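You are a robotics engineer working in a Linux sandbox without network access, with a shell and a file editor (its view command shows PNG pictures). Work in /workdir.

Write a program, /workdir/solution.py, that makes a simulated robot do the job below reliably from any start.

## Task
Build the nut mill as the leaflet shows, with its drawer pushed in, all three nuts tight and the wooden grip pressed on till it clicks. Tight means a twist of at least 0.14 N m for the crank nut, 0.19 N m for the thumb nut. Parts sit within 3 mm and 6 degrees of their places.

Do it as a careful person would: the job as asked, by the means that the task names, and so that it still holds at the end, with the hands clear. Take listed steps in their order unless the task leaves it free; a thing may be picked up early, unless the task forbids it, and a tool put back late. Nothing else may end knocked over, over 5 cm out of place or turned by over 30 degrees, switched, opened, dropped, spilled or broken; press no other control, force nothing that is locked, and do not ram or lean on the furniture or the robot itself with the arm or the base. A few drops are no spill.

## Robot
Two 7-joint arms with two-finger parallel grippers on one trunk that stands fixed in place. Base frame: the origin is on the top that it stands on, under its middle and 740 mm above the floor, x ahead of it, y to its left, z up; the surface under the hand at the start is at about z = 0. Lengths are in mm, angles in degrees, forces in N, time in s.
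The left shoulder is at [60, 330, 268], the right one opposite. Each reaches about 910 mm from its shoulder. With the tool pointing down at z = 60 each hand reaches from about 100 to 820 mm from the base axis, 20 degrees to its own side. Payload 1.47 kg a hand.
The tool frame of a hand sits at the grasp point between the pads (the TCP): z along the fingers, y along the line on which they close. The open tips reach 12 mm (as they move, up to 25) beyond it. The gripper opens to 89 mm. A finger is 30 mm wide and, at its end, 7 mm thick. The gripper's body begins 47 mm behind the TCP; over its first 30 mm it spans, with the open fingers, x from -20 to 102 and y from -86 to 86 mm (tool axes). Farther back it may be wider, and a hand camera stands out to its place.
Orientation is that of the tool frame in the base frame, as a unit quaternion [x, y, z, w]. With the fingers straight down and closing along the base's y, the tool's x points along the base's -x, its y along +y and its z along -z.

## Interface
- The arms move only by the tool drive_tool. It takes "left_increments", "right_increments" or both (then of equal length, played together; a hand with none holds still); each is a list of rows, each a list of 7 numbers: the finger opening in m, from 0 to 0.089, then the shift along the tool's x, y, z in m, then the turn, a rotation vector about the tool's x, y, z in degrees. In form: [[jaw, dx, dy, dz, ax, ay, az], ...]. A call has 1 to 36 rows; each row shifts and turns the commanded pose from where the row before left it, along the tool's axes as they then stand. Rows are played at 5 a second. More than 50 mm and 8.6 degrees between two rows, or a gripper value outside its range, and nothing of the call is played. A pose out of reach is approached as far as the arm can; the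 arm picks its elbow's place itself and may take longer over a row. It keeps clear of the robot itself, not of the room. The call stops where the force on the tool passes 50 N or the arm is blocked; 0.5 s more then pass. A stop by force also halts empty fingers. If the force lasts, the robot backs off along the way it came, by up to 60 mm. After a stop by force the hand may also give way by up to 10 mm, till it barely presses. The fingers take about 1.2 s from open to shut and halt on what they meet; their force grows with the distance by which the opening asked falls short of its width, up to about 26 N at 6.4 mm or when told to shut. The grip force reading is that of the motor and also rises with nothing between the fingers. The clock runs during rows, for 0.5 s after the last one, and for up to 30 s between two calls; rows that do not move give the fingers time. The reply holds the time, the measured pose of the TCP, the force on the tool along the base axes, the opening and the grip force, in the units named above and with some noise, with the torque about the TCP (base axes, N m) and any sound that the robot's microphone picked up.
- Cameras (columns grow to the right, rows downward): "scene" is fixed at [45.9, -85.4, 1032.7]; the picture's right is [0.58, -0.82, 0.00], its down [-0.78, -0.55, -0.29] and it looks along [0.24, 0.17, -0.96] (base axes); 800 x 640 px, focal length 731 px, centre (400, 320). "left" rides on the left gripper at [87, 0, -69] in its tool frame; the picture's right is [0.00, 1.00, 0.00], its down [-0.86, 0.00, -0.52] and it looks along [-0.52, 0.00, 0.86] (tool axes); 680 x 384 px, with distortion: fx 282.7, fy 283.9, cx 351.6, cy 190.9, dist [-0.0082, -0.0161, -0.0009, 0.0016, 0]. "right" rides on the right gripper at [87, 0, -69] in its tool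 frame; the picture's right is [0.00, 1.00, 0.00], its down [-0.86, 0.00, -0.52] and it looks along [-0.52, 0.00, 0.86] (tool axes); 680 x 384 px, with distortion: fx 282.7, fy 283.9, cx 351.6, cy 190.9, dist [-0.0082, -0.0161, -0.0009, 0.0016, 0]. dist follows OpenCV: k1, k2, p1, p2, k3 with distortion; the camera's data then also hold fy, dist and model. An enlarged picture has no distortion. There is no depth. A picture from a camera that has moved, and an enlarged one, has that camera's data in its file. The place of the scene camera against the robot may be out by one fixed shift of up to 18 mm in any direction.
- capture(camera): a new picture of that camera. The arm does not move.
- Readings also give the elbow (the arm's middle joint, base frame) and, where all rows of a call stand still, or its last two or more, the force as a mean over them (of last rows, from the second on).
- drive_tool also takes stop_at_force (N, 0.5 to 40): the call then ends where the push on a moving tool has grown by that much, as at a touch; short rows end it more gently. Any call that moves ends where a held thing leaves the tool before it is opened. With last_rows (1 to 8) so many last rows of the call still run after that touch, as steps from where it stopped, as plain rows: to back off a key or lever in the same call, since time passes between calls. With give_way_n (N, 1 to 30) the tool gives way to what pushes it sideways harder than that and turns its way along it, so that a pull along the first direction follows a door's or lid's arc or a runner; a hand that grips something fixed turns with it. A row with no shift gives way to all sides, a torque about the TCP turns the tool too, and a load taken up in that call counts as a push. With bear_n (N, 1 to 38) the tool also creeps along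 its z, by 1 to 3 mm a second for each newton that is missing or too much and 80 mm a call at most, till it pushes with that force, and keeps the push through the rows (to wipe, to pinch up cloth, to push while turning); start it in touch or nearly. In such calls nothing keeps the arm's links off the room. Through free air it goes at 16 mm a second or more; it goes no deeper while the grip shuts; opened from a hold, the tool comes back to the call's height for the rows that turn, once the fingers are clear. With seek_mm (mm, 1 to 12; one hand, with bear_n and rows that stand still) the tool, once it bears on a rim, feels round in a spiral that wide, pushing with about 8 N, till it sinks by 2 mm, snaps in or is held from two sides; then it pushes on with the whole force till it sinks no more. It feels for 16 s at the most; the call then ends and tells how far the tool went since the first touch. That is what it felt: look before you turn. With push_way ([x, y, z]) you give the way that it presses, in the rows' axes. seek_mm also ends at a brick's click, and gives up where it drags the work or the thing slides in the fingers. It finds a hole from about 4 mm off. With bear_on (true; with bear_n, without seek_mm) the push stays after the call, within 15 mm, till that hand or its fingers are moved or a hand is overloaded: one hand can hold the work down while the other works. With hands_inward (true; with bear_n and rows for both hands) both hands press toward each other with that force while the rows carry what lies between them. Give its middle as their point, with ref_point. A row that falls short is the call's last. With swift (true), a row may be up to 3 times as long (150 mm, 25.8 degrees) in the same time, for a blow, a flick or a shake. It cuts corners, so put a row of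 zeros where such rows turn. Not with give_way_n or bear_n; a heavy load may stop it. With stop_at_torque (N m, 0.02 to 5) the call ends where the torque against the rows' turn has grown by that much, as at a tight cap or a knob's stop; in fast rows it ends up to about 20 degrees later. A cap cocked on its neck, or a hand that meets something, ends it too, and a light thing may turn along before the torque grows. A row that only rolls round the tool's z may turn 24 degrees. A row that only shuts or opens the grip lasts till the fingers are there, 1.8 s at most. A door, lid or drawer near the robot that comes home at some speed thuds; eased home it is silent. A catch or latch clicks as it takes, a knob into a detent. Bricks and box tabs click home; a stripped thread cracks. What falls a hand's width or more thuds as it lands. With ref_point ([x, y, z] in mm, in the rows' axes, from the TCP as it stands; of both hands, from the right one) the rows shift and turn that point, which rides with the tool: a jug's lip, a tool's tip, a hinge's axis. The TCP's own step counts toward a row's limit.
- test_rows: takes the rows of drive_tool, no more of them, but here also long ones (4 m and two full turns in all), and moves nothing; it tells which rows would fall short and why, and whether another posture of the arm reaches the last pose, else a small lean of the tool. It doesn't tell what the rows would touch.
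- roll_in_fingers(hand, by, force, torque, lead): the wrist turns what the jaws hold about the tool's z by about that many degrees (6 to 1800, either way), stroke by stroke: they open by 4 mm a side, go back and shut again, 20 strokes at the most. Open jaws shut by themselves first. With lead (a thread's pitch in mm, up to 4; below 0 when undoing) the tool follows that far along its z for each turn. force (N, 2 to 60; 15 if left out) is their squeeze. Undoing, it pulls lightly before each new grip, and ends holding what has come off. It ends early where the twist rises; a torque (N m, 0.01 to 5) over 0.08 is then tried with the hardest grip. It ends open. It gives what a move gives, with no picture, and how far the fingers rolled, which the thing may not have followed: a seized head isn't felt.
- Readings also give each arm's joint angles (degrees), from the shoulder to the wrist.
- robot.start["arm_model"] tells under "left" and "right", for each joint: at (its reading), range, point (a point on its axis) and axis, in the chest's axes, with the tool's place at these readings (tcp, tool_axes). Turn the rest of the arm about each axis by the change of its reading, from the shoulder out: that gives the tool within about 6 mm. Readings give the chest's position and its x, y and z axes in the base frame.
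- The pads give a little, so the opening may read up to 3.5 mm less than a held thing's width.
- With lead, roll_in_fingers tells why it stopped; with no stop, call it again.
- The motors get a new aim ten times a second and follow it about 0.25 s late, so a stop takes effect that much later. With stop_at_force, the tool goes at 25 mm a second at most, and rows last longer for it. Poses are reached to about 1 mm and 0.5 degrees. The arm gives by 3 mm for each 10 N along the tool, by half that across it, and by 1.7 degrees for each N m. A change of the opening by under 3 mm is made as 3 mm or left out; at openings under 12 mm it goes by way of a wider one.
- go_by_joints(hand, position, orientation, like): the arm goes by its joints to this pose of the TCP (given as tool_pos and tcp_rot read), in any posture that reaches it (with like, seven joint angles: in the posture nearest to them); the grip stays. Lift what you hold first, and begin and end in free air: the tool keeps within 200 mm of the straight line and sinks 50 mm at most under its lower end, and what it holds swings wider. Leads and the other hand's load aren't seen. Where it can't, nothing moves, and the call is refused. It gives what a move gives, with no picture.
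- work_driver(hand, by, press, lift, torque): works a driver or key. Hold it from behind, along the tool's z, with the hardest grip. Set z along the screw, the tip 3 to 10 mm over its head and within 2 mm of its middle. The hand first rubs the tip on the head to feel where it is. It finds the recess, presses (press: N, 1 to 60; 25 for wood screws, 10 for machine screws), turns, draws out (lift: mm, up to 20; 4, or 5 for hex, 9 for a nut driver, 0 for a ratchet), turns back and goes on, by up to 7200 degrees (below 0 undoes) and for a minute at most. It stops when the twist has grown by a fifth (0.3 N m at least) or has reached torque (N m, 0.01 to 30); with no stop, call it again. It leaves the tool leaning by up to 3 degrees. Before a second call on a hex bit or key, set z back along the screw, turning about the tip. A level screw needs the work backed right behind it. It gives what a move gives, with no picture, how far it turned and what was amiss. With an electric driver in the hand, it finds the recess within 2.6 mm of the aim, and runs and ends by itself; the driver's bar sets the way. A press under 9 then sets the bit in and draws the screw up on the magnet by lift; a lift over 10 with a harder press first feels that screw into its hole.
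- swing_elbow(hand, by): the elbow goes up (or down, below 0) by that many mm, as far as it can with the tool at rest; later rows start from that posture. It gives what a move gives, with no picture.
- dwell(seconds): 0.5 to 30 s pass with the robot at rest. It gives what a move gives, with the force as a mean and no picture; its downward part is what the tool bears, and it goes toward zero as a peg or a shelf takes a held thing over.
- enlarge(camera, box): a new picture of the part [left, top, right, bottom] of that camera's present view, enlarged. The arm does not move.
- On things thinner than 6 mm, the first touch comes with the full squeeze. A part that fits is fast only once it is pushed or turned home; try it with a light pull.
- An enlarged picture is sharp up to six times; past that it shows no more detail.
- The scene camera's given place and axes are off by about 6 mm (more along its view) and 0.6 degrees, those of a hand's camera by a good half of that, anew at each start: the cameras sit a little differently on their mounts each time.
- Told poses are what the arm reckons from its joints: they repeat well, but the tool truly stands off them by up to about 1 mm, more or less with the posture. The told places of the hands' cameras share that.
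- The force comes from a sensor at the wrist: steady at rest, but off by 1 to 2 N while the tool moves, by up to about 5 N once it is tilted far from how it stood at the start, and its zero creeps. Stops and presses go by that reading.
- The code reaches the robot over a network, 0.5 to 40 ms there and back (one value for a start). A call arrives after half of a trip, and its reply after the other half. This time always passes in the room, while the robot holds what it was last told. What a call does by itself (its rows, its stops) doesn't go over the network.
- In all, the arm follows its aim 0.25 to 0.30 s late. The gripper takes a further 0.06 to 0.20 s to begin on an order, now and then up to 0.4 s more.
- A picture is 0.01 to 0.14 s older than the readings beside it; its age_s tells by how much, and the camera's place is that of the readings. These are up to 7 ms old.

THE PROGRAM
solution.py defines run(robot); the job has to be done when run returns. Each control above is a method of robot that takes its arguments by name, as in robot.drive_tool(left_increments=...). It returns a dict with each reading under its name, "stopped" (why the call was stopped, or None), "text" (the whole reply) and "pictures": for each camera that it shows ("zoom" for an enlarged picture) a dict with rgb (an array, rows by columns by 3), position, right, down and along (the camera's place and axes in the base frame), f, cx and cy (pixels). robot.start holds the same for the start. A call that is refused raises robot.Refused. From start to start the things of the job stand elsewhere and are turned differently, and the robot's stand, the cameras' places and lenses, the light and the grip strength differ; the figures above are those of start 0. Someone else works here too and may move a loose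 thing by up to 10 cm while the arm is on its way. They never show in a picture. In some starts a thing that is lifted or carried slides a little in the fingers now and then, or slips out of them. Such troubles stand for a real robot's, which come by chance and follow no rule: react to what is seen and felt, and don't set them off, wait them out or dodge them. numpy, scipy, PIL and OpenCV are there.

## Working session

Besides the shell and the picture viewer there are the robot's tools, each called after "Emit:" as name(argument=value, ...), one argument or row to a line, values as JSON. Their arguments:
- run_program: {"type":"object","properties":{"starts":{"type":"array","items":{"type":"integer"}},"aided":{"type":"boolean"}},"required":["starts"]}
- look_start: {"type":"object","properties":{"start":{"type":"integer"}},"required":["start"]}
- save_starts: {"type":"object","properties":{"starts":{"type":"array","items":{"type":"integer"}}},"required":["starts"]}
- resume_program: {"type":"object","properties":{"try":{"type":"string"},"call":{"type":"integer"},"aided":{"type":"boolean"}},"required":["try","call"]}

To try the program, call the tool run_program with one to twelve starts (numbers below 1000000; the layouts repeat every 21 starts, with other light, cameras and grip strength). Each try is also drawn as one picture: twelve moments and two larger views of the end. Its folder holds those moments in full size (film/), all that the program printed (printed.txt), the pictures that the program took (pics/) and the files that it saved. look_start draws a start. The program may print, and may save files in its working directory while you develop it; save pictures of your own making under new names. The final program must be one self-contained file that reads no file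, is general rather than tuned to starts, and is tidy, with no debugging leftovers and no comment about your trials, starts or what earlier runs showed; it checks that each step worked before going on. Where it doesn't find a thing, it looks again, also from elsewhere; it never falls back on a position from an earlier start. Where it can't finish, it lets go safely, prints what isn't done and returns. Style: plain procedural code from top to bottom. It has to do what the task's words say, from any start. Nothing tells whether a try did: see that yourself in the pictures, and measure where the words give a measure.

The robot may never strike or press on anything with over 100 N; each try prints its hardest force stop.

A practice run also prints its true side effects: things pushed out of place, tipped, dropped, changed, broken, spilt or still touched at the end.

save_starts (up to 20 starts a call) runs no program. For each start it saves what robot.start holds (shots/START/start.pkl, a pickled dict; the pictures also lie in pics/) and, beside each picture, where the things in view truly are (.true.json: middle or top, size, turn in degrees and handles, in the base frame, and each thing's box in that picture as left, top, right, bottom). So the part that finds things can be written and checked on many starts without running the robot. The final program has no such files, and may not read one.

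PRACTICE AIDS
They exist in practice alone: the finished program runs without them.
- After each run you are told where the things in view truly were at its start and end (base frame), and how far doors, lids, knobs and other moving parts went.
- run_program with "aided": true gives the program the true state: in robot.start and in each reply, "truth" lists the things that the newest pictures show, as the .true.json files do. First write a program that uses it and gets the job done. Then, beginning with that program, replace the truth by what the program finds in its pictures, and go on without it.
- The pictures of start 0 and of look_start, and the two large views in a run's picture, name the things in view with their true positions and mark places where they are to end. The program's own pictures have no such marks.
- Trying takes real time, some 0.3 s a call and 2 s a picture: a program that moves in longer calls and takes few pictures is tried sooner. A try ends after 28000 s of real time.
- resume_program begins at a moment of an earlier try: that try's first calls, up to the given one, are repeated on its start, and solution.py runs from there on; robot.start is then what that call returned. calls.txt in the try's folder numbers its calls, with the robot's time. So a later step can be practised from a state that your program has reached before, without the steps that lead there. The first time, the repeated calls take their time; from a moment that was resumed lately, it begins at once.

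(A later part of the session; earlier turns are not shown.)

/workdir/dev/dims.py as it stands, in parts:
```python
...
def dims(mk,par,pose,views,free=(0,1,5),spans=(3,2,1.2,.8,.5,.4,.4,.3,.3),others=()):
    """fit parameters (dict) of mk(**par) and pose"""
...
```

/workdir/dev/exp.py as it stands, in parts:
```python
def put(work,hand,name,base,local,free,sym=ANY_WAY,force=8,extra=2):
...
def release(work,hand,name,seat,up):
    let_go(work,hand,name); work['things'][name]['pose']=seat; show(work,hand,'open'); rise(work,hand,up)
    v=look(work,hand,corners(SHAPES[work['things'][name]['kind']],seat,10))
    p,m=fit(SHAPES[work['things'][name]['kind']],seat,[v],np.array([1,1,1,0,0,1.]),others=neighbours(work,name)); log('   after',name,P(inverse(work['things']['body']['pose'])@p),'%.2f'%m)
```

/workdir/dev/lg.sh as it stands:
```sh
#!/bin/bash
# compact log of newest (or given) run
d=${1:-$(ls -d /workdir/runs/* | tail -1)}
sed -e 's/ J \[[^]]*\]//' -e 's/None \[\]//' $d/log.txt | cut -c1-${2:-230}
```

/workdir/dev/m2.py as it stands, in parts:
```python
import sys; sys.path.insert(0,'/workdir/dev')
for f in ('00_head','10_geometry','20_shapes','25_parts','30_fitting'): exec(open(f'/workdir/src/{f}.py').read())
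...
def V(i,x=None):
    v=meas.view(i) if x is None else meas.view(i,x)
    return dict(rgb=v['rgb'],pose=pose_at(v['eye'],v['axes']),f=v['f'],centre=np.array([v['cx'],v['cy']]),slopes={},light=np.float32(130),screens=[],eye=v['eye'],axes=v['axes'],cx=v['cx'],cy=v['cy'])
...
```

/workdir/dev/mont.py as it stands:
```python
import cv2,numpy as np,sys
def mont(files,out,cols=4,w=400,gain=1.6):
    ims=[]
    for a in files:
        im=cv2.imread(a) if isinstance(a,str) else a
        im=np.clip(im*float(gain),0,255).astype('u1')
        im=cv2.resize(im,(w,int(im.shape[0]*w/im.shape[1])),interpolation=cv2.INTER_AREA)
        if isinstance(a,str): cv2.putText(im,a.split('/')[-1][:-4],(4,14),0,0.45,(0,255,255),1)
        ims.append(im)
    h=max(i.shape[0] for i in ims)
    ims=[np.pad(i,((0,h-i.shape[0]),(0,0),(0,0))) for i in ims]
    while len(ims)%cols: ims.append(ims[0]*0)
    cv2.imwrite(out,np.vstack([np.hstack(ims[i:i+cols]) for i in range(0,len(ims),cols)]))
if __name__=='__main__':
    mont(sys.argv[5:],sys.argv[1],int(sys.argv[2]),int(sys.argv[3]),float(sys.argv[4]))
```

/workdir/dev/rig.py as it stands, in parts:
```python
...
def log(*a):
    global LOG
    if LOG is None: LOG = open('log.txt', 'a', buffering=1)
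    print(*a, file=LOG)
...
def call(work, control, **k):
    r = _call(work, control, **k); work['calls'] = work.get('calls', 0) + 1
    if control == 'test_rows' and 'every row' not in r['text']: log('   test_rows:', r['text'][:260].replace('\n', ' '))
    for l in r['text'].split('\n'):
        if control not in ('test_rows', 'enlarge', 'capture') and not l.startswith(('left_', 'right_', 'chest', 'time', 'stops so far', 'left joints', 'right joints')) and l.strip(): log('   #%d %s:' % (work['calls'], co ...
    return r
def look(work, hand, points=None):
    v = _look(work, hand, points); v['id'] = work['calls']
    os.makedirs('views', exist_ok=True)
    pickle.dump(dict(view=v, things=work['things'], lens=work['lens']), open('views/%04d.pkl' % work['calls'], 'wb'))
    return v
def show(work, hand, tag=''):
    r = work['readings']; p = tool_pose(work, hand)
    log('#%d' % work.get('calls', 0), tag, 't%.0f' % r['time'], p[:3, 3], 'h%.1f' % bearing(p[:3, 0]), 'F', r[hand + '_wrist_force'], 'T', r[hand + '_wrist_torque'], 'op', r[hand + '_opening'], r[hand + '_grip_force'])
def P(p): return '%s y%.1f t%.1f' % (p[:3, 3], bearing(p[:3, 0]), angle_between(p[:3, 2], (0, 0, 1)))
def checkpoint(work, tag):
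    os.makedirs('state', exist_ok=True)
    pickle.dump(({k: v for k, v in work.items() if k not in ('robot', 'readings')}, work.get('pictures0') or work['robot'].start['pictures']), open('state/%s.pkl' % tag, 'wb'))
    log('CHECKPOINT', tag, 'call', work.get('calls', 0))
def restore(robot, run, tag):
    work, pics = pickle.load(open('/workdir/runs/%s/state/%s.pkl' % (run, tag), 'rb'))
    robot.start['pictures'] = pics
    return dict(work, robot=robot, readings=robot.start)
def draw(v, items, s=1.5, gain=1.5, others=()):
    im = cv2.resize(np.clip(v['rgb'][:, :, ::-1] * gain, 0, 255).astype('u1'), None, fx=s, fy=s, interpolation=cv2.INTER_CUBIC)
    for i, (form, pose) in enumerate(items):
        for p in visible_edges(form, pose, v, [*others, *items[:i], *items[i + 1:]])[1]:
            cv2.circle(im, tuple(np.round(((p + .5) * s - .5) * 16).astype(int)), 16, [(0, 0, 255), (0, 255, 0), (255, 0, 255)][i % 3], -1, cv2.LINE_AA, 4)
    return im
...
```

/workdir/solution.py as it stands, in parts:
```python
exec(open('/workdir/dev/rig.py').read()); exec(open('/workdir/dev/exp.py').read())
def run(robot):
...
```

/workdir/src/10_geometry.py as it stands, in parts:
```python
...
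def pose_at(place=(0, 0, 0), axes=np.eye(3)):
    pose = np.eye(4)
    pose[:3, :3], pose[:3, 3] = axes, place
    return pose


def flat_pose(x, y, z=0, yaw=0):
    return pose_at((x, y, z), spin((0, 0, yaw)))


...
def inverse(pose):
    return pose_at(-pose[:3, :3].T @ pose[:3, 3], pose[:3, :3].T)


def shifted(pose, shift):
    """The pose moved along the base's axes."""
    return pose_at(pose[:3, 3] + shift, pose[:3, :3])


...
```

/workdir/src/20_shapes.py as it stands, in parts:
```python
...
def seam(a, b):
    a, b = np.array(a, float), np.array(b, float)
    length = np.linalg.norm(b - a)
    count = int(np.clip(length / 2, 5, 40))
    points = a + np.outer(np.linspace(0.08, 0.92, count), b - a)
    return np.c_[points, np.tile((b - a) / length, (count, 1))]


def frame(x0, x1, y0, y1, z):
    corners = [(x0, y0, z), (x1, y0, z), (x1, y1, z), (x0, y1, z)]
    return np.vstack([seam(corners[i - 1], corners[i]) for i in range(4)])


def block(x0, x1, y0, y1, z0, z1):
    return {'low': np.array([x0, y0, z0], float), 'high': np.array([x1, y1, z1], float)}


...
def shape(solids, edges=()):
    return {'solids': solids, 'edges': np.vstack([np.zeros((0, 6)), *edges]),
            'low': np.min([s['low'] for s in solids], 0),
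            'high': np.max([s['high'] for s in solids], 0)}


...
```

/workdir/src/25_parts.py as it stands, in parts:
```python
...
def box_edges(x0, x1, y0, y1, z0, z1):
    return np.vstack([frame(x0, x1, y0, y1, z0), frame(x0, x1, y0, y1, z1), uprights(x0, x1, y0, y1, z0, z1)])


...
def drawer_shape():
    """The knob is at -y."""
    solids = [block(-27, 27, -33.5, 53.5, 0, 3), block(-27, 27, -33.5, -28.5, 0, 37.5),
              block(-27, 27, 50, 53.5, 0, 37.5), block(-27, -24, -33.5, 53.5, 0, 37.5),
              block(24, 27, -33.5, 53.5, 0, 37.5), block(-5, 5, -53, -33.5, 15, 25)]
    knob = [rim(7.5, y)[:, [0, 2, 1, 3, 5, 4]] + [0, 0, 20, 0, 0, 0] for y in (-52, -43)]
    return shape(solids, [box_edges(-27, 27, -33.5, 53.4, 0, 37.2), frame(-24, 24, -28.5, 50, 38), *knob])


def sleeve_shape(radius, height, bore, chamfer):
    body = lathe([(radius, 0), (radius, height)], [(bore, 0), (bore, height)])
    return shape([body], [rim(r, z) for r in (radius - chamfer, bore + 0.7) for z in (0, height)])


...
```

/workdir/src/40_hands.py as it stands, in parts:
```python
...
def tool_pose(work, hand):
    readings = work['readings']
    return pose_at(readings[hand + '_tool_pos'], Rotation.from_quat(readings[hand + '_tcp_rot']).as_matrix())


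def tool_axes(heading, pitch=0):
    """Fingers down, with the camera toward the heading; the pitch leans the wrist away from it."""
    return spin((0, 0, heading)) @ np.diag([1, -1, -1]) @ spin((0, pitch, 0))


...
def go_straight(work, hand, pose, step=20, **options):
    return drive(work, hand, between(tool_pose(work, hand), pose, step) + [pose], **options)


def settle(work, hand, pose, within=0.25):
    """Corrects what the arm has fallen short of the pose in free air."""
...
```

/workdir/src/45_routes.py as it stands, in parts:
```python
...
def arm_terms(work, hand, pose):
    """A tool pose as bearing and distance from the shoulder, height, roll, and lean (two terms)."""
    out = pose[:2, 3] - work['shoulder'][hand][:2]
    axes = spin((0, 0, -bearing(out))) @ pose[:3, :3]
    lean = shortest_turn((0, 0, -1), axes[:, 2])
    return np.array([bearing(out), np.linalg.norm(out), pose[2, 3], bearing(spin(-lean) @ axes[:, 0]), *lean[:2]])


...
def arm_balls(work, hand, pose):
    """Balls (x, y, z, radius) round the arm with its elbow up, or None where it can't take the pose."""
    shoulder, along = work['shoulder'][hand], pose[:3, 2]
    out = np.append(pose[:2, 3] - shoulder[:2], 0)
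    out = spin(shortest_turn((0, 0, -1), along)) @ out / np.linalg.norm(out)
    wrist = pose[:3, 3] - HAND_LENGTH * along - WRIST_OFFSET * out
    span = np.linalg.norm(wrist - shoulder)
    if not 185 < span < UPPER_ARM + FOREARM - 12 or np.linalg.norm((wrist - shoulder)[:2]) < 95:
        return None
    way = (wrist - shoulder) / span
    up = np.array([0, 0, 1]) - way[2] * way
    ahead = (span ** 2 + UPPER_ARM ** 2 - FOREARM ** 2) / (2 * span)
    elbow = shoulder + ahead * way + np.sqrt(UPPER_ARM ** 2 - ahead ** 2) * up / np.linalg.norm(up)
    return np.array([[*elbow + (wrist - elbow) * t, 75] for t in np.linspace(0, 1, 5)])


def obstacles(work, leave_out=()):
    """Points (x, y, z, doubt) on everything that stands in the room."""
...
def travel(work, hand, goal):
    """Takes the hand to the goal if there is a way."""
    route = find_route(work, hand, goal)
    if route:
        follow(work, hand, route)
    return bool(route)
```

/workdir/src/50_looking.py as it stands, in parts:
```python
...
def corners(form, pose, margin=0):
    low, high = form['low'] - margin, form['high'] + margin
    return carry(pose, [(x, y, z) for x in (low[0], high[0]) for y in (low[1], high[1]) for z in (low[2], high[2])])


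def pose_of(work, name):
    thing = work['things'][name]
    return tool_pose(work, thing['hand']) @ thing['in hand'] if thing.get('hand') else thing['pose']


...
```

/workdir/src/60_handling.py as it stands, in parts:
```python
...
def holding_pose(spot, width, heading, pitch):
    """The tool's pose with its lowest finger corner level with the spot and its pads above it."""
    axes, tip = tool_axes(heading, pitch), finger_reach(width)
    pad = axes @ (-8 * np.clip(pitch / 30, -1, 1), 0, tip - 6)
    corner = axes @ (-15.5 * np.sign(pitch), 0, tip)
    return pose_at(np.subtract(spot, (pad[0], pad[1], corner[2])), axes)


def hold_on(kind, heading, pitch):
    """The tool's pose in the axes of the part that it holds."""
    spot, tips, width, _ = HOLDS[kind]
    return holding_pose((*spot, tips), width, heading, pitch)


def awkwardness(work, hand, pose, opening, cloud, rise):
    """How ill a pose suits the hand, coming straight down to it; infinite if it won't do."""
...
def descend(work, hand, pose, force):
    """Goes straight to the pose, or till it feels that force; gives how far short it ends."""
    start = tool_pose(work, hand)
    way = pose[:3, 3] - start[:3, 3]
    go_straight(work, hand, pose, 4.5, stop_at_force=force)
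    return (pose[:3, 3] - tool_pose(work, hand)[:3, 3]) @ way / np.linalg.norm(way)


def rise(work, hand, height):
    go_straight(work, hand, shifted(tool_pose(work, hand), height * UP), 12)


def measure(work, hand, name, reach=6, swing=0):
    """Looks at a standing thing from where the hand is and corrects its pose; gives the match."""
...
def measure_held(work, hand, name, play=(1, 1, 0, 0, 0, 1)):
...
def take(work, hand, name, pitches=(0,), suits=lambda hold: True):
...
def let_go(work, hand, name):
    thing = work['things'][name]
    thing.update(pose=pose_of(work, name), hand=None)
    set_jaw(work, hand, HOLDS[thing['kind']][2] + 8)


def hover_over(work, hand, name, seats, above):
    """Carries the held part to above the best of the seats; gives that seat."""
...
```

```bash
cd /workdir && dev/lg.sh | grep -v "changed by as much"; tail -1 $(ls -d runs/* | tail -1)/calls.txt
```

```text
   measure drawer [135.78 471.74   0.  ] y8.7 t0.0 moved [-0.22 -2.26  0.  ] match 0.33
   short 0.21156450536545748
#55 gripped drawer t73 [138.1 456.5  41.3] h-80.9 F [0.6, 1.1, 1.0] T [-0.08, 0.07, -0.03] op 55.0 26.7
   held drawer d [ 0.21 -0.07  0.12] 0.17 free [ 1.05 -0.09  0.59] [-0.06 -0.2   0.09] 0.24
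#57 lifted t74 [137.9 456.3  76.4] h-80.9 F [0.7, 1.3, 0.1] T [-0.13, 0.09, -0.05] op 55.0 27.0
   held drawer d [-0.63 -0.95 -0.36] 0.24 free [-0.74 -1.13 -0.48] [ 0.09 -0.15 -0.21] 0.29
   held drawer d [0.42 0.22 0.24] 0.31 free [0.76 0.3  0.32] [-0.06  0.34  0.09] 0.36
   measure body [447.83 244.57   0.  ] y-82.4 t0.0 moved [-3. -1.  0.] match 0.00
#68  t87 [323.7 229.7  52.2] h-172.2 F [0.5, -0.4, 2.1] T [-0.05, -0.17, -0.02] op 54.7 27.0
50.53663421803428
#70  t89 [326.6 230.4  51.8] h-172.0 F [-0.4, 0.4, -0.2] T [-0.08, -0.04, 0.05] op 54.7 26.9
50.68831277716608
#72  t90 [326.5 230.6  50.9] h-172.0 F [-0.8, 0.2, -0.1] T [-0.02, -0.08, 0.04] op 54.7 26.9
[  -0.81 -110.92    9.85] y0.4 t0.5
55.65216530308636
#79  t102 [319.2 225.6  62.4] h7.6 F [-0.8, 1.1, 5.2] T [-0.06, 0.08, 0.02] op 0.0 0.1
[   2.45 -133.11   62.4 ] y90.0 t179.4
   #81 drive_tool: stopped in row 3 (left hand): the force on the tool passed its limit at 56 N (the readings are from after the stop); the commanded pose is now the measured one
   #82 drive_tool: stopped in row 2 (left hand): the held thing left the tool; the commanded pose is now the measured one
   measure body [450.9  245.48   0.  ] y-83.7 t0.0 moved [ 0.07 -0.09  0.  ] match 0.43
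   measure drawer [427.21 242.05   9.  ] y-82.3 t0.0 moved [-3.3  -0.82 -0.  ] match 0.14
[  0.37 -20.55   9.  ] y1.3 t0.0
CHECKPOINT drawer call 84
   measure ring [453.8  431.85  -0.  ] y79.0 t0.0 moved [ 0.8  -0.15 -0.  ] match 0.60
   short 0.6207192764794094
#95 gripped ring t119 [453.5 431.6  33.8] h34.2 F [0.2, 0.4, 1.1] T [-0.04, 0.03, 0.01] op 48.0 27.6
   held ring d [0.58 0.19 0.  ] 0.46 free [0.48 0.18 0.49] [ 0.04  0.28 -0.  ] 0.62
#97 lifted t120 [453.7 432.2  69. ] h34.2 F [0.3, 0.3, -1.3] T [-0.03, 0.03, 0.01] op 48.0 27.2
   held ring d [-0.01  0.03  0.  ] 0.60 free [-0.21  0.02  0.18] [ 0.02 -0.05 -0.  ] 0.62
   held ring d [ 0. -0. -0.] 0.63 free [-0.13 -0.04  0.14] [ 0.08 -0.    0.  ] 0.64
   measure body [450.62 245.41   0.  ] y-82.7 t0.0 moved [-0.28 -0.07 -0.  ] match 0.39
#107 over t131 [450.3 245.1 107.5] h-37.4 F [0.2, 0.4, -1.0] T [-0.05, 0.03, 0.01] op 48.0 27.7
#109 down short -0.5 t132 [451.6 245.6  97.9] h-38.1 F [0.8, 0.1, 2.8] T [-0.06, -0.08, 0.0] op 48.0 27.4
   lateral [0.83 0.  ] time 12.153041124343872
#111 open t134 [451.  245.8  96.2] h-38.1 F [0.4, 0.4, 0.6] T [-0.05, 0.05, 0.02] op 55.7 0.2
   after ring [-0.06  0.19 63.68] y90.0 t0.0 0.61
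CHECKPOINT ring call 113
   measure shaft [428.12  26.26  11.  ] y-102.0 t0.0 moved [ 0.12  0.26 -0.  ] match 0.50
   short -0.39695138600077284
#128 gripped shaft t154 [428.   27.2 107.8] h-41.9 F [0.1, 0.3, 0.7] T [-0.1, 0.03, 0.01] op 9.9 27.9
   held shaft d [0.89 0.08 0.  ] 0.35 free [0.95 0.46 0.15] [-0.24 -0.03 -0.05] 0.42
#130 lifted t155 [427.9  27.8 143.3] h-41.9 F [0.4, 0.2, -0.9] T [-0.02, 0.05, 0.01] op 9.9 28.0
   held shaft d [-0.1  -0.03  0.  ] 0.45 free [-0.47  0.06  0.09] [-0.06 -0.06  0.01] 0.45
CHECKPOINT shaft held call 131
131 155.3 s enlarge
```

```bash
cd /workdir && cat > dev/vw.py <<'EOF'
"""vw.py run cols width id[:names]... : montage of saved views with overlays"""
exec(open('/workdir/dev/rig.py').read())
sys.path.insert(0,'/workdir/dev'); from mont import mont
def load(run,i):
    fs=sorted(glob.glob(glob.glob('/workdir/runs/%03d_*'%int(run))[0]+'/views/*.pkl')); f=[f for f in fs if int(f[-8:-4])>=int(i)][0]
    return pickle.load(open(f,'rb'))
def tp(d,n):
    t=d['things'][n]; return SHAPES[t['kind']],(d['view']['tool']@t['in hand'] if t.get('hand')==d['view']['hand'] else t['pose'])
if __name__=='__main__':
    ims=[]
    for a in sys.argv[4:]:
        i,*names=a.split(':'); d=load(sys.argv[1],i)
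        im=draw(d['view'],[tp(d,n.replace('_',' ')) for n in names]); cv2.putText(im,str(d['view']['id']),(5,25),0,.9,(0,255,255),2); ims.append(im)
    mont(ims,'/workdir/dev/m.png',int(sys.argv[2]),int(sys.argv[3]),1)
EOF
python3 dev/vw.py 15 3 600 46:drawer 58:drawer 64:body 69:drawer:body 71:drawer 75 80 131:shaft 110:ring
```

```text
(no output)
```

View /workdir/dev/m.png

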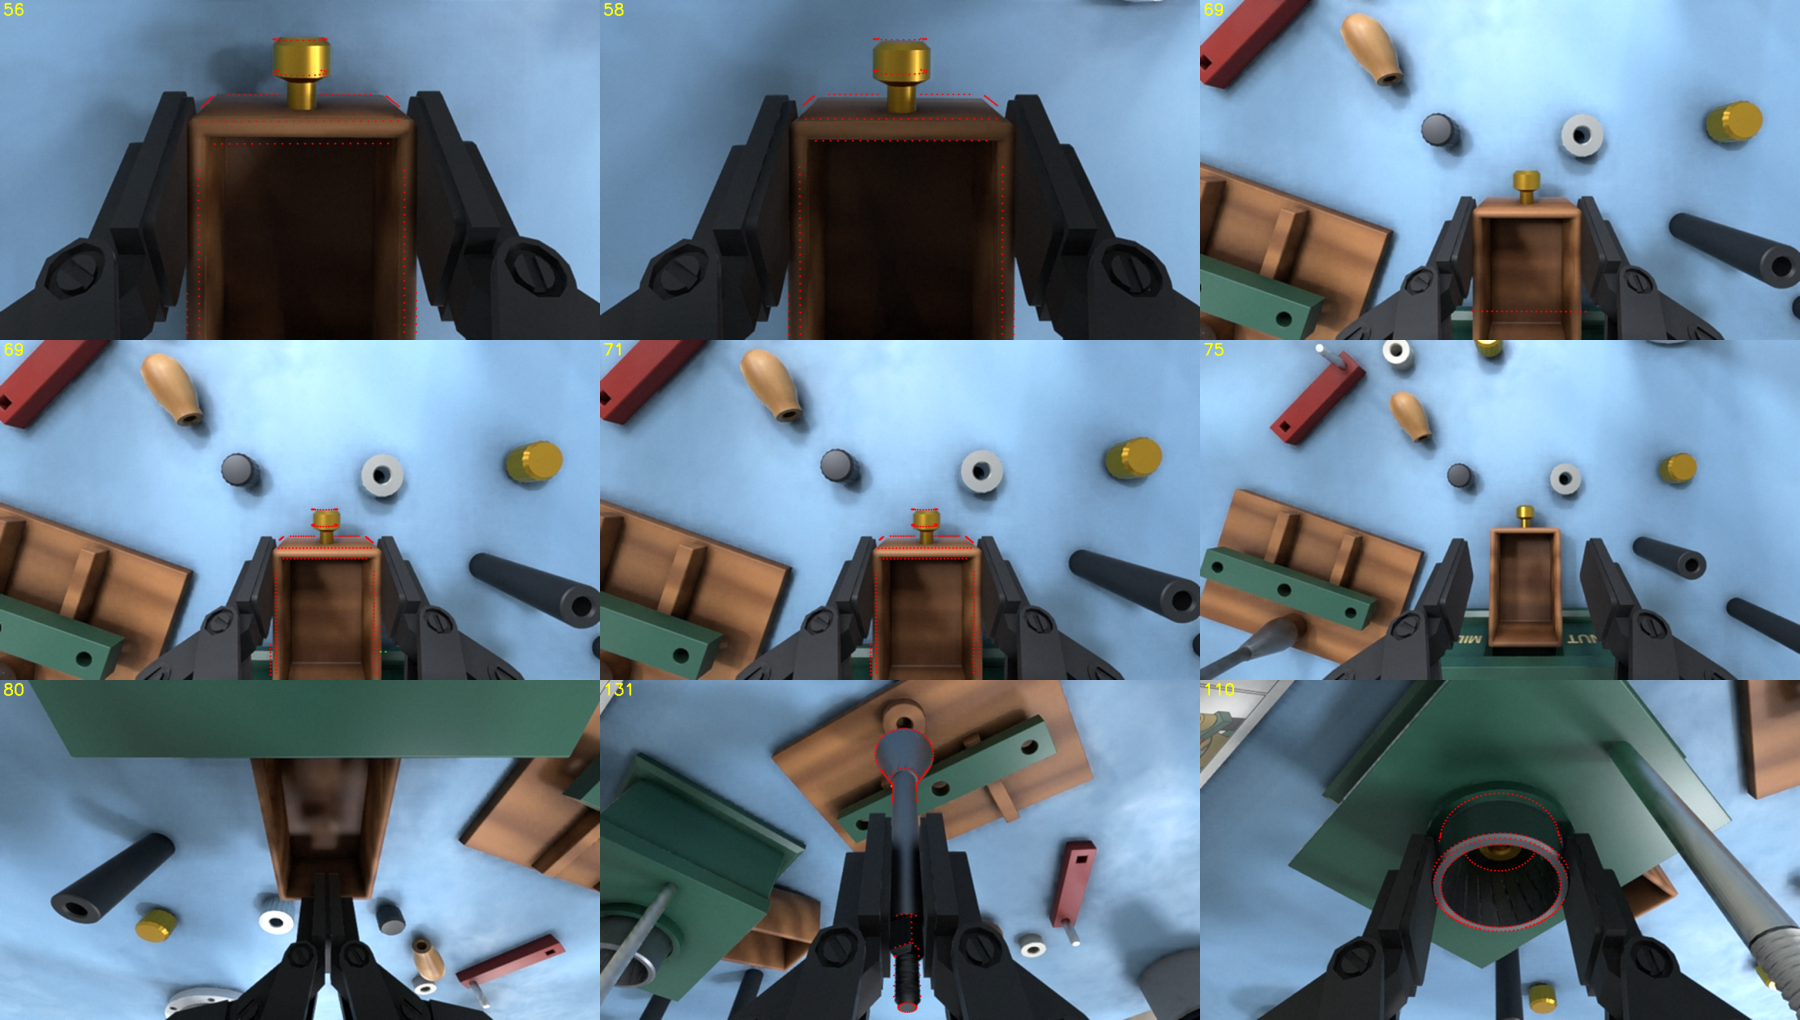

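```bash
cd /workdir && cat > /tmp/a.py <<'EOF'
import sys; sys.path.insert(0,'/workdir/dev')
from dims import *
from mont import mont
import pickle,glob
def drawer(w,a,b,h,wi,ai,bi,kr,kz,k0,k1):
    knob=[rim(kr,y)[:,[0,2,1,3,5,4]]+[0,0,kz,0,0,0] for y in (k0,k1)]+[seam((s*kr,k0,kz),(s*kr,k1,kz)) for s in (-1,1)]
    return shape([block(-w,w,a,ai,0,h),block(-w,w,bi,b,0,h),block(-w,-wi,a,b,0,h),block(wi,w,a,b,0,h),block(-w,w,a,b,0,3),block(-5.5,5.5,k0-1,k1+2,kz-5.5,kz+5.5)],[box_edges(-w,w,a,b,0,h),frame(-wi,wi,ai,bi,h),*knob])
fs=sorted(glob.glob('/workdir/runs/015_start10/views/*.pkl')); D=[pickle.load(open(f,'rb')) for f in fs[:2]]
vs=[V(i) for i in (45,46,47)]
for v in vs: v['pose']=shifted(v['pose'],[.6,-.7,.2])
vs+=[d['view'] for d in D]
f,p=dims(drawer,dict(w=27.2,a=-33.5,b=53.2,h=37.5,wi=23.6,ai=-28.5,bi=49.5,kr=8,kz=20,k0=-52,k1=-44.5),flat_pose(136,473.3,0,8.8),vs,free=(0,5),spans=(1.5,1,1,.8,.5,.4,.4))
mont([draw(f,p,v,s=1.2,gain=2) for v in vs],'/workdir/dev/m.png',3,620,1)
EOF
python3 /tmp/a.py
```

```text
{'w': 27.25, 'a': -34.19, 'b': 53.11, 'h': 36.6, 'wi': 23.51, 'ai': -28.97, 'bi': 49.37, 'kr': 7.59, 'kz': 20.26, 'k0': -51.93, 'k1': -43.48} [135.72 473.3   -0.  ] 8.77 match 0.40
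```

View /workdir/dev/m.png

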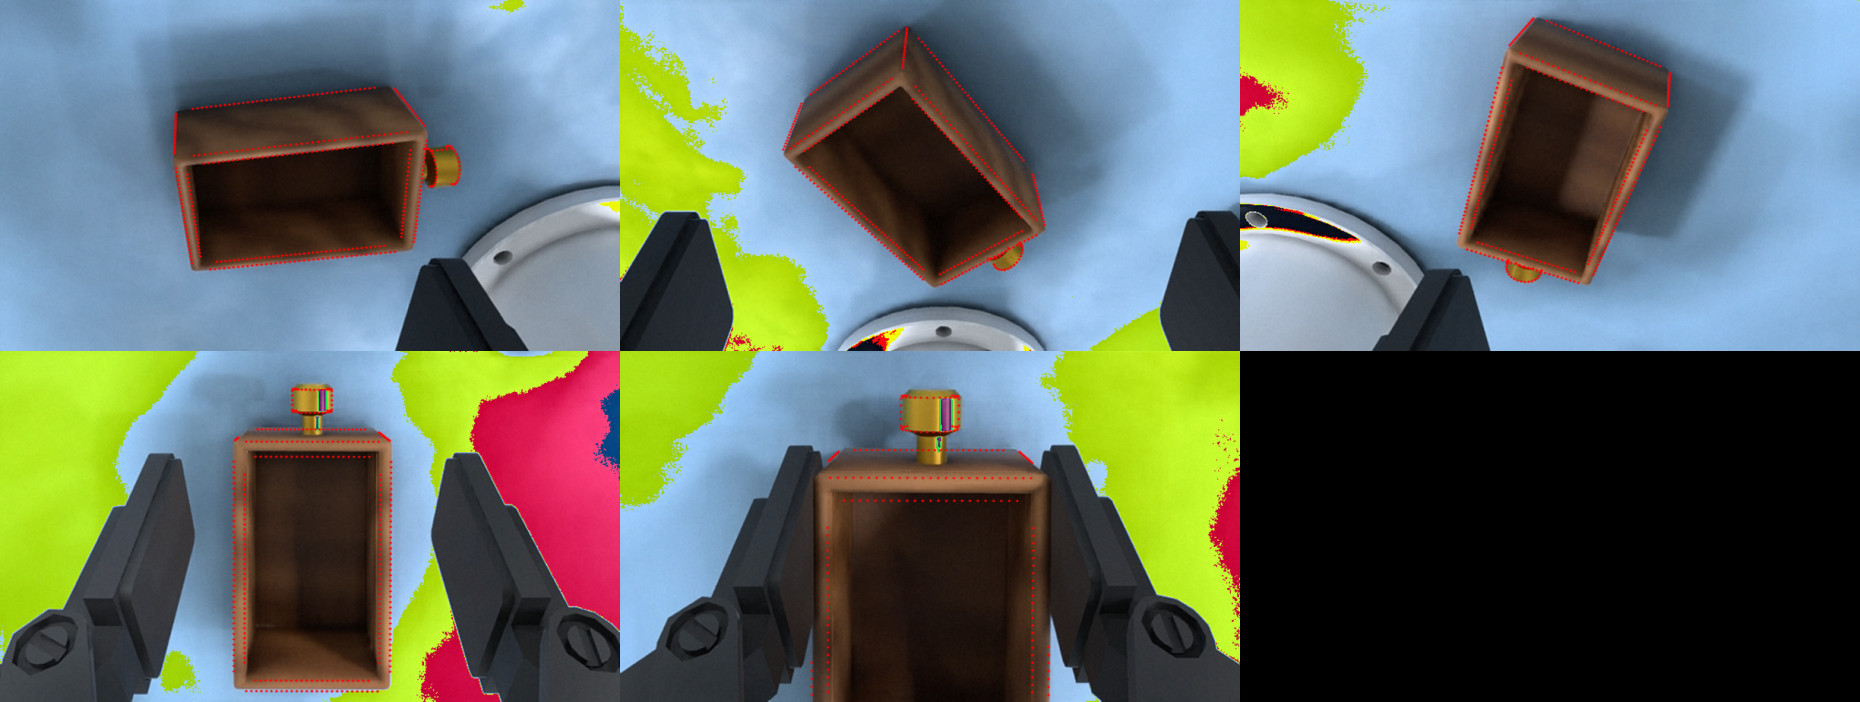

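```bash
cd /workdir && python3 - <<'EOF'
p='src/25_parts.py'; s=open(p).read()
a=s.index('    solids = [block(-27, 27, -33.5, 53.5, 0, 3)'); b=s.index('def sleeve_shape')
s=s[:a]+'''    solids = [block(-27.3, 27.3, -33.7, 53.3, 0, 3), block(-27.3, 27.3, -33.7, -29, 0, 37),
              block(-27.3, 27.3, 49.4, 53.3, 0, 37), block(-27.3, -23.5, -33.7, 53.3, 0, 37),
              block(23.5, 27.3, -33.7, 53.3, 0, 37), block(-5.5, 5.5, -53.3, -41, 14.5, 25.5)]
    knob = [rim(7.8, y)[:, [0, 2, 1, 3, 5, 4]] + [0, 0, 20, 0, 0, 0] for y in (-52, -43.5)]
    knob += [seam((x, -52, 20), (x, -43.5, 20)) for x in (-7.8, 7.8)]
    return shape(solids, [box_edges(-27.3, 27.3, -33.7, 53.3, 0, 37), frame(-23.5, 23.5, -29, 49.4, 37), *knob])


'''+s[b:]
open(p,'w').write(s)
p='dev/rig.py'; s=open(p).read()
s=s.replace("v['rgb'][:, :, ::-1] * gain","v['rgb'][:, :, ::-1] * float(gain)").replace("and l.strip():","and l.strip() and 'changed by as much' not in l:")
open(p,'w').write(s)
EOF
cat > solution.py <<'EOF'
exec(open('/workdir/dev/rig.py').read()); exec(open('/workdir/dev/exp.py').read())
def run(robot):
    work=restore(robot,'014_start10','cleared'); L='left'; T=work['things']; B=T['body']['pose']
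    assert take(work,L,'drawer',(0,15,30,-15),suits=lambda hold:np.isfinite(awkwardness(work,L,B@flat_pose(0,-70,11.5)@hold,62,obstacles(work,['drawer']),40)))
    seat=hover_over(work,L,'drawer',[B@flat_pose(0,-120,13)],60)
    measure_held(work,L,'drawer'); H=inverse(T['drawer']['in hand']); rel=lambda:P(inverse(B)@pose_of(work,'drawer'))
    go_straight(work,L,B@flat_pose(0,-120,13)@H); settle(work,L,B@flat_pose(0,-111,13)@H); show(work,L,rel())
    descend(work,L,B@flat_pose(0,-111,5)@H,3); show(work,L,'floor '+rel())
    settle(work,L,B@flat_pose(0,-111,12.5)@H); show(work,L,rel())
    log(descend(work,L,B@flat_pose(0,-62,12.5)@H,6)); show(work,L,rel()); look(work,L)
    for d in ((0,0,6),(0,0,-6),(5,0,0),(-5,0,0)):
        descend(work,L,B@flat_pose(0,-62,12.5)@pose_at(d)@H,3); show(work,L,'touch '+rel()); settle(work,L,B@flat_pose(0,-62,12)@H,.5)
    descend(work,L,B@flat_pose(0,-62,7)@H,2); show(work,L,rel())
    let_go(work,L,'drawer'); rise(work,L,50); look(work,L)
    work['jaw'][L]=4
    a=B@holding_pose((0,-140,21),4,90,0)
    assert travel(work,L,shifted(a,45*UP)); assert descend(work,L,a,3)<3
    log(descend(work,L,B@holding_pose((0,-80,21),4,90,0),6)); show(work,L); log(P(inverse(B)@tool_pose(work,L))); look(work,L)
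    go_straight(work,L,tool_pose(work,L)@pose_at((-15,0,0))); rise(work,L,60)
    T['drawer']['pose']=B@flat_pose(0,-20.5,9.5); measure(work,L,'body',3); measure(work,L,'drawer'); log(P(inverse(T['body']['pose'])@T['drawer']['pose']))
    checkpoint(work,'drawer')
    take(work,L,'ring')
    short,seat=put(work,L,'ring','body',flat_pose(0,0,63.9),6)
    release(work,L,'ring',seat,70)
    checkpoint(work,'ring')
    take(work,L,'shaft')
    short,seat=put(work,L,'shaft','body',flat_pose(0,0,55),33)
    checkpoint(work,'shaft held')
    assert short<3
    release(work,L,'shaft',pose_of(work,'shaft'),80)
    checkpoint(work,'shaft')
    assert take(work,L,'hopper',(35,))
    checkpoint(work,'hopper held')
    short,seat=put(work,L,'hopper','body',flat_pose(0,0,70),112)
    checkpoint(work,'hopper down')
EOF
```

```text
(no output)
```

Emit:
resume_program(
  try="014_start10",
  call=42,
)

```text
start 10: the program ran to its end; ended at 227 s after 144 calls; force stops 0; side effects: mill hopper is still touched; picture: runs/016_start10/film.png
truly, at the start (base frame, mm): mill body middle [451.0, 245.0, 73.0], turned -82.0 degrees; meal drawer middle [136.0, 474.0, 19.0], turned 9.0 degrees; burr ring middle [453.0, 432.0, 12.0], turned 79.0 degrees; cone shaft middle [428.0, 26.0, 73.0], turned -102.0 degrees; brass hopper middle [326.0, 568.0, 26.0], turned 12.0 degrees; bridge bar middle [384.0, 36.0, 23.0], turned -102.0 degrees; nylon bush middle [166.0, 93.0, 5.0], turned 10.0 degrees; knurled collar middle [261.0, 258.0, 8.0], turned 97.0 degrees; crank arm middle [216.0, 25.0, 16.0], turned 142.0 degrees; long spacer middle [345.0, 222.0, 30.0], turned 20.0 degrees; long spacer middle [314.0, 343.0, 30.0], turned -157.0 degrees; wooden grip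 middle [224.0, 115.0, 12.0], turned 100.0 degrees; crank nut middle [270.0, 165.0, 9.0], turned 154.0 degrees; thumb nut middle [145.0, 174.0, 9.0], turned 145.0 degrees; thumb nut middle [238.0, 358.0, 9.0], turned 164.0 degrees; parts board middle [387.0, 35.0, 9.0], turned -102.0 degrees
truly, at the end (base frame, mm): mill body middle [453.0, 246.0, 73.0], turned -82.0 degrees; meal drawer middle [434.0, 242.0, 29.0], turned -82.0 degrees; burr ring middle [453.0, 247.0, 76.0], turned 7.0 degrees; cone shaft middle [452.0, 246.0, 119.0], turned -67.0 degrees; brass hopper middle [453.0, 246.0, 96.0], turned 65.0 degrees; bridge bar middle [384.0, 36.0, 23.0], turned -102.0 degrees; nylon bush middle [166.0, 93.0, 5.0], turned 10.0 degrees; knurled collar middle [261.0, 258.0, 8.0], turned 97.0 degrees; crank arm middle [216.0, 25.0, 16.0], turned 142.0 degrees; long spacer middle [361.0, 441.0, 30.0], turned 15.0 degrees; long spacer middle [314.0, 343.0, 30.0], turned -157.0 degrees; wooden grip middle [224.0, 115.0, 12.0], turned 100.0 degrees; crank nut middle [270.0, 165.0, 9.0], turned 154.0 degrees; thumb nut middle [145.0, 174.0, 9.0], turned 145.0 degrees; thumb nut middle [238.0, 358.0, 9.0], turned 164.0 degrees; leaflet middle [645.0, 264.0, 135.0], turned -89.0 degrees
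```

```bash
cd /workdir && dev/lg.sh | sed -e 's/ T \[[^]]*\]//'
```

```text
   measure drawer [136.   471.29   0.  ] y8.7 t0.0 moved [ 0.   -2.71  0.  ] match 0.35
   short -0.6972027868610544
#51 gripped drawer t69 [138.1 455.6  41.3] h-81.2 F [0.9, 1.5, 0.7] op 55.0 27.4
   held drawer d [-0.07 -0.11 -0.04] 0.28 free [-0.15 -0.21 -0.02] [0.01 0.05 0.01] 0.26
#53 lifted t71 [138.5 455.8  76.8] h-81.2 F [0.8, 1.3, 0.0] op 55.0 27.9
   held drawer d [0.11 0.07 0.06] 0.25 free [-0.04  0.12  0.13] [-0.22 -0.08  0.4 ] 0.27
   held drawer d [0.07 0.06 0.04] 0.30 free [-0.01  0.09  0.07] [ 0.05 -0.03 -0.09] 0.30
#63 [   0.41 -110.47   13.5 ] y-0.1 t0.4 t84 [325.6 228.2  54.8] h-172.0 F [-0.2, 0.5, -0.3] op 55.0 27.2
#64 floor [   0.76 -111.09    9.66] y-0.1 t0.2 t85 [325.1 227.9  51. ] h-172.1 F [-0.1, 0.5, 0.2] op 55.0 27.3
#69 [   0.17 -110.86   12.12] y-0.1 t0.5 t90 [325.3 229.   53.5] h-172.4 F [0.0, 0.4, -0.1] op 55.0 27.1
2.1861118215510693
#70 [ -0.54 -64.11  12.86] y-0.0 t0.1 t93 [371.5 235.4  54.2] h-172.0 F [-4.4, 0.1, 1.3] op 55.0 27.4
#72 touch [ -0.03 -64.18  12.46] y0.1 t0.1 t94 [371.5 234.9  53.8] h-171.9 F [-2.0, -1.3, -0.4] op 55.0 27.6
#78 touch [  0.75 -62.28  10.89] y0.1 t0.2 t100 [373.4 234.5  52.2] h-172.1 F [-1.4, 0.4, 0.4] op 55.0 27.3
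#84 touch [  1.28 -62.33  11.86] y0.0 t0.1 t105 [373.5 233.9  53.2] h-172.1 F [-4.3, -2.8, 1.0] op 55.0 27.0
#87 touch [ -0.9  -62.32  11.79] y-0.0 t0.2 t108 [373.4 236.2  53.2] h-172.2 F [-4.3, 2.1, 0.5] op 55.0 27.3
#91 [  0.49 -61.84  11.99] y-0.3 t0.3 t112 [373.8 234.7  53.3] h-172.2 F [-1.3, 0.2, 0.2] op 55.0 27.3
6.0580264917762685
#98  t129 [365.5 234.4  46.1] h7.5 F [-0.8, 0.7, 0.7] op 0.0 10.8
[ -0.17 -86.06  46.1 ] y89.9 t179.7
   measure body [452.64 245.99   0.  ] y-82.6 t0.0 moved [1.81 0.42 0.  ] match 0.44
   measure drawer [433.59 242.12   9.5 ] y-82.5 t0.0 moved [ 3.09 -0.75 -0.  ] match 0.54
[  1.39 -19.38   9.5 ] y0.1 t0.0
CHECKPOINT drawer call 103
   measure ring [453.51 431.86  -0.  ] y79.0 t0.0 moved [ 0.51 -0.14 -0.  ] match 0.62
   short -0.5791265821961091
#118 gripped ring t150 [453.5 432.1  34.2] h33.8 F [0.2, 0.3, 0.9] op 48.0 27.1
   held ring d [0.52 0.12 0.  ] 0.42 free [0.39 0.18 0.56] [-0.02  0.28  0.  ] 0.61
#120 lifted t152 [453.4 432.4  69.5] h33.8 F [0.2, 0.3, -1.2] op 48.0 27.7
   held ring d [ 0.01  0.01 -0.  ] 0.57 free [-0.19  0.02  0.2 ] [-0.03 -0.    0.  ] 0.60
   held ring d [ 0.  0. -0.] 0.62 free [-0.18 -0.03  0.18] [ 0.06 -0.02 -0.  ] 0.64
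   measure body [452.41 246.3    0.  ] y-82.5 t0.0 moved [-0.23  0.31 -0.  ] match 0.43
#129 over t161 [452.6 246.4 107.7] h-37.4 F [0.3, 0.4, -1.0] op 48.0 27.2
#131 down short -0.4 t163 [453.  246.6  98.1] h-37.4 F [0.3, 0.3, 2.3] op 48.0 27.6
   lateral [0.38 0.24] time 11.516021013259888
#133 open t164 [453.2 246.3  97.3] h-37.4 F [0.0, 0.4, 0.3] op 55.7 0.0
   after ring [-0.32  0.44 63.64] y90.0 t0.0 0.61
CHECKPOINT ring call 135
   measure shaft [428.02  26.28  11.  ] y-101.9 t0.0 moved [ 0.02  0.28 -0.  ] match 0.50
   short -0.7975891069339114
#148 gripped shaft t183 [428.1  26.5 108.1] h-42.5 F [0.4, 0.6, 0.6] op 9.9 28.2
   held shaft d [ 0.39  0.2  -0.  ] 0.33 free [-0.02  0.12  0.23] [ 0.05 -0.2   0.05] 0.43
#150 lifted t184 [428.1  26.1 143.5] h-42.5 F [0.6, 0.4, -0.7] op 9.9 28.3
   held shaft d [-0.08 -0.02  0.  ] 0.49 free [-0.21  0.    0.07] [-0.01 -0.06  0.03] 0.52
   held shaft d [0.04 0.01 0.  ] 0.36 free [ 1.11 -0.44 -0.07] [0.19 0.34 0.02] 0.42
   measure body [452.83 246.24   0.  ] y-82.4 t0.0 moved [ 0.42 -0.06  0.  ] match 0.42
#160 over t194 [452.5 246.1 188.4] h-7.6 F [0.1, 0.3, -0.7] op 9.9 27.7
#162 down short 2.0 t196 [453.  246.6 154.1] h-7.0 F [0.5, 0.3, 0.9] op 9.9 27.6
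   lateral [0.89 0.19] time 13.675305843353271
CHECKPOINT shaft held call 163
#164 open t198 [453.  246.6 154.1] h-7.0 F [0.5, 0.3, 0.6] op 17.9 0.0
   after shaft [ 0.63  0.02 57.41] y15.3 t0.2 0.44
CHECKPOINT shaft call 166
   measure hopper [326.6 567.8  -0. ] y12.0 t0.0 moved [ 0.6 -0.2 -0. ] match 0.67
   short -0.17430874210007383
#174 gripped hopper t211 [329.  567.5  57.6] h-3.3 F [0.6, 0.9, 0.4] op 84.5 27.0
   held hopper d [0.09 0.23 0.06] 0.62 free [-0.3   0.46  0.36] [-0.19 -0.33 -0.14] 0.69
#176 lifted t212 [328.4 568.   92.4] h-3.2 F [0.8, 0.6, -1.4] op 84.5 27.2
   held hopper d [-0.05 -0.03 -0.04] 0.53 free [-0.28  0.15 -0.02] [-0.17 -0.26 -0.12] 0.62
CHECKPOINT hopper held call 177
   held hopper d [-0.02 -0.05 -0.01] 0.50 free [-0.13 -0.09  0.55] [0.06 0.16 0.04] 0.68
   measure body [453.54 246.71   0.  ] y-82.6 t0.0 moved [ 0.71  0.47 -0.  ] match 0.17
#183 over t221 [453.6 247.6 243.5] h52.8 F [-0.1, -0.5, -1.6] op 83.5 25.7
#185 down short -0.2 t227 [453.7 248.2 128.2] h52.4 F [-0.6, 0.9, 2.7] op 83.5 25.9
   lateral [-0.01  0.57] time 14.205402851104736
CHECKPOINT hopper down call 186
```

```bash
cd /workdir
cat > solution.py <<'EOF'
exec(open('/workdir/dev/rig.py').read()); exec(open('/workdir/dev/exp.py').read())
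def run(robot):
    work=restore(robot,'016_start10','hopper down'); L='left'; T=work['things']
    release(work,L,'hopper',T['body']['pose']@flat_pose(0,0,70),100)
    for n,x in (('spacer 1',-58),('spacer 2',58)):
        assert take(work,L,n)
        short,seat=put(work,L,n,'body',flat_pose(x,0,62),84); assert short<4
        release(work,L,n,seat,60)
    checkpoint(work,'spacers')
    assert take(work,L,'bar')
    short,seat=put(work,L,'bar','body',flat_pose(0,0,122),59,sym=(0,180))
    checkpoint(work,'bar down'); assert short<4
    release(work,L,'bar',seat,70)
    assert take(work,L,'thumb nut 1')
    checkpoint(work,'nut held')
    short,seat=put(work,L,'thumb nut 1','body',flat_pose(58,0,132),15,force=4)
    checkpoint(work,'nut on')
    r=call(work,'roll_in_fingers',hand=L,by=360,lead=1.25); show(work,L,'rolled'); look(work,L,corners(SHAPES['thumb nut'],pose_of(work,'thumb nut 1'),15))
    log({k:v for k,v in r.items() if not k.startswith(('left_','right_','chest','text'))})
    checkpoint(work,'nut rolled')
EOF
```

```text
(no output)
```

Emit:
resume_program(
  try="016_start10",
  call=186,
)

```text
start 10: the program crashed; ended at 261 s after 28 calls; force stops 0; side effects: none; picture: runs/017_start10/film.png
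truly, at the start (base frame, mm): mill body middle [451.0, 245.0, 73.0], turned -82.0 degrees; meal drawer middle [136.0, 474.0, 19.0], turned 9.0 degrees; burr ring middle [453.0, 432.0, 12.0], turned 79.0 degrees; cone shaft middle [428.0, 26.0, 73.0], turned -102.0 degrees; brass hopper middle [326.0, 568.0, 26.0], turned 12.0 degrees; bridge bar middle [384.0, 36.0, 23.0], turned -102.0 degrees; nylon bush middle [166.0, 93.0, 5.0], turned 10.0 degrees; knurled collar middle [261.0, 258.0, 8.0], turned 97.0 degrees; crank arm middle [216.0, 25.0, 16.0], turned 142.0 degrees; long spacer middle [345.0, 222.0, 30.0], turned 20.0 degrees; long spacer middle [314.0, 343.0, 30.0], turned -157.0 degrees; wooden grip middle [224.0, 115.0, 12.0], turned 100.0 degrees; crank nut middle [270.0, 165.0, 9.0], turned 154.0 degrees; thumb nut middle [145.0, 174.0, 9.0], turned 145.0 degrees; thumb nut middle [238.0, 358.0, 9.0], turned 164.0 degrees; parts board middle [387.0, 35.0, 9.0], turned -102.0 degrees
truly, at the end (base frame, mm): mill body middle [453.0, 246.0, 73.0], turned -82.0 degrees; meal drawer middle [434.0, 242.0, 29.0], turned -82.0 degrees; burr ring middle [453.0, 246.0, 76.0], turned 7.0 degrees; cone shaft middle [452.0, 246.0, 119.0], turned -67.0 degrees; brass hopper middle [452.0, 246.0, 96.0], turned 68.0 degrees; bridge bar middle [384.0, 36.0, 23.0], turned -102.0 degrees; nylon bush middle [166.0, 93.0, 5.0], turned 10.0 degrees; knurled collar middle [261.0, 258.0, 8.0], turned 97.0 degrees; crank arm middle [216.0, 25.0, 16.0], turned 142.0 degrees; long spacer middle [446.0, 304.0, 94.0], turned 98.0 degrees; long spacer middle [314.0, 343.0, 30.0], turned -157.0 degrees; wooden grip middle [224.0, 115.0, 12.0], turned 100.0 degrees; crank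 nut middle [270.0, 165.0, 9.0], turned 154.0 degrees; thumb nut middle [145.0, 174.0, 9.0], turned 145.0 degrees; thumb nut middle [238.0, 358.0, 9.0], turned 164.0 degrees; leaflet middle [645.0, 264.0, 135.0], turned -89.0 degrees
Traceback (most recent call last):
  File "solution.py", line 6, in run
    assert take(work,L,n)
           ~~~~^^^^^^^^^^
AssertionError
```

```bash
cd /workdir && dev/lg.sh "" 400 | sed -e 's/ T \[[^]]*\]//' | grep -v -e lifted -e '^   short'
```

```text
#187 open t228 [453.8 248.3 127.7] h52.4 F [-0.1, -0.3, -0.2] op 89.0 0.0
   after hopper [-0.33 -0.06 70.  ] y-0.0 t0.0 0.63
   measure spacer 1 [360.69 440.76  -0.  ] y15.2 t0.1 moved [-0.58 -0.06 -0.  ] match 0.64
#196 gripped spacer 1 t242 [360.8 441.   62.8] h15.3 F [0.2, 0.8, 0.7] op 18.9 27.8
   held spacer 1 d [0.04 0.25 0.  ] 0.37 free [-0.66 -0.06  0.36] [ 0.24 -0.45  0.  ] 0.58
   held spacer 1 d [-0.11  0.04 -0.  ] 0.62 free [-0.26  0.04  0.26] [ 0.05 -0.28  0.  ] 0.65
   held spacer 1 d [ 0.11 -0.19  0.  ] 0.52 free [ 0.12 -0.22 -0.07] [ 0.16 -0.03  0.  ] 0.52
   measure body [453.21 246.03   0.  ] y-82.0 t0.0 moved [ 0.38 -0.21 -0.  ] match 0.31
#208 over t253 [445.2 302.7 212. ] h98.1 F [0.3, 0.3, 0.2] op 18.9 28.0
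#210 down short 1.3 t258 [445.6 304.2 126.7] h98.0 F [-0.4, 0.3, 1.1] op 18.9 28.1
   lateral [0.7 0.8] time 23.8357572555542
#212 open t259 [445.6 304.2 126.6] h98.0 F [0.2, 0.5, 0.8] op 28.5 0.0
   after spacer 1 [-58.01   0.44  62.19] y-180.0 t0.0 0.63
```

```bash
cd /workdir && cat >> dev/rig.py <<'EOF'
def guarded(work, fn):
    try: fn()
    except BaseException:
        checkpoint(work, 'crash'); pickle.dump({k: v for k, v in work['readings'].items() if k != 'pictures'}, open('state/readings.pkl', 'wb')); raise
EOF
cat > /tmp/a.py <<'EOF'
exec(open('/workdir/dev/vw.py').read().split("if __name__")[0])
work,pics=pickle.load(open('/workdir/runs/016_start10/state/hopper down.pkl','rb'))
d=load(17,213); work['things']=d['things']; tool=d['view']['tool']
work['readings']={'left_tool_pos':tool[:3,3],'left_tcp_rot':Rotation.from_matrix(tool[:3,:3]).as_quat(),'left_opening':28}
T=work['things']; cl=obstacles(work,['spacer 2']); L='left'
t=time.time()
print([round(awkwardness(work,L,T['spacer 2']['pose']@hold_on('spacer',h,0),30,cl,52),1) for h in ANY_WAY],time.time()-t)
p=T['spacer 2']['pose']@hold_on('spacer',0,0); print(arm_terms(work,L,p),arm_balls(work,L,p))
for r in (150,180,200,250,300): 
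    for z in (30,100,300):
        p=pose_at((60+r,330,z),tool_axes(0)); w=p[:3,3]+[-76,0,247]-work['shoulder'][L]; print(r,z,np.linalg.norm(w).round(),arm_balls(work,L,p) is not None,end=' | ')
    print()
EOF
python3 /tmp/a.py
```

```text
[inf, inf, inf, inf, inf, inf, inf, inf, inf, inf, inf, inf, inf, inf, inf, inf, inf, inf, inf, inf, inf, inf, inf, inf] 0.006663084030151367
[   2.91  254.13   62.8  -159.91    0.      0.  ] None
150 30 74.0 False | 150 100 108.0 False | 150 300 289.0 False | 
180 30 104.0 False | 180 100 130.0 False | 180 300 298.0 True | 
200 30 124.0 False | 200 100 147.0 False | 200 300 305.0 True | 
250 30 174.0 False | 250 100 191.0 True | 250 300 329.0 True | 
300 30 224.0 True | 300 100 237.0 True | 300 300 358.0 True | 
```

```bash
cd /workdir && sed -i 's/if not 185 < span/if not 142 < span/' src/45_routes.py && python3 - <<'EOF'
s=open('/workdir/solution.py').read()
s=s.replace("flat_pose(x,0,62),84","flat_pose(x,0,64),82").replace("flat_pose(0,0,122),59","flat_pose(0,0,124),57").replace("flat_pose(58,0,132),15","flat_pose(58,0,134),13")
open('/workdir/solution.py','w').write(s)
EOF
```

```text
(no output)
```

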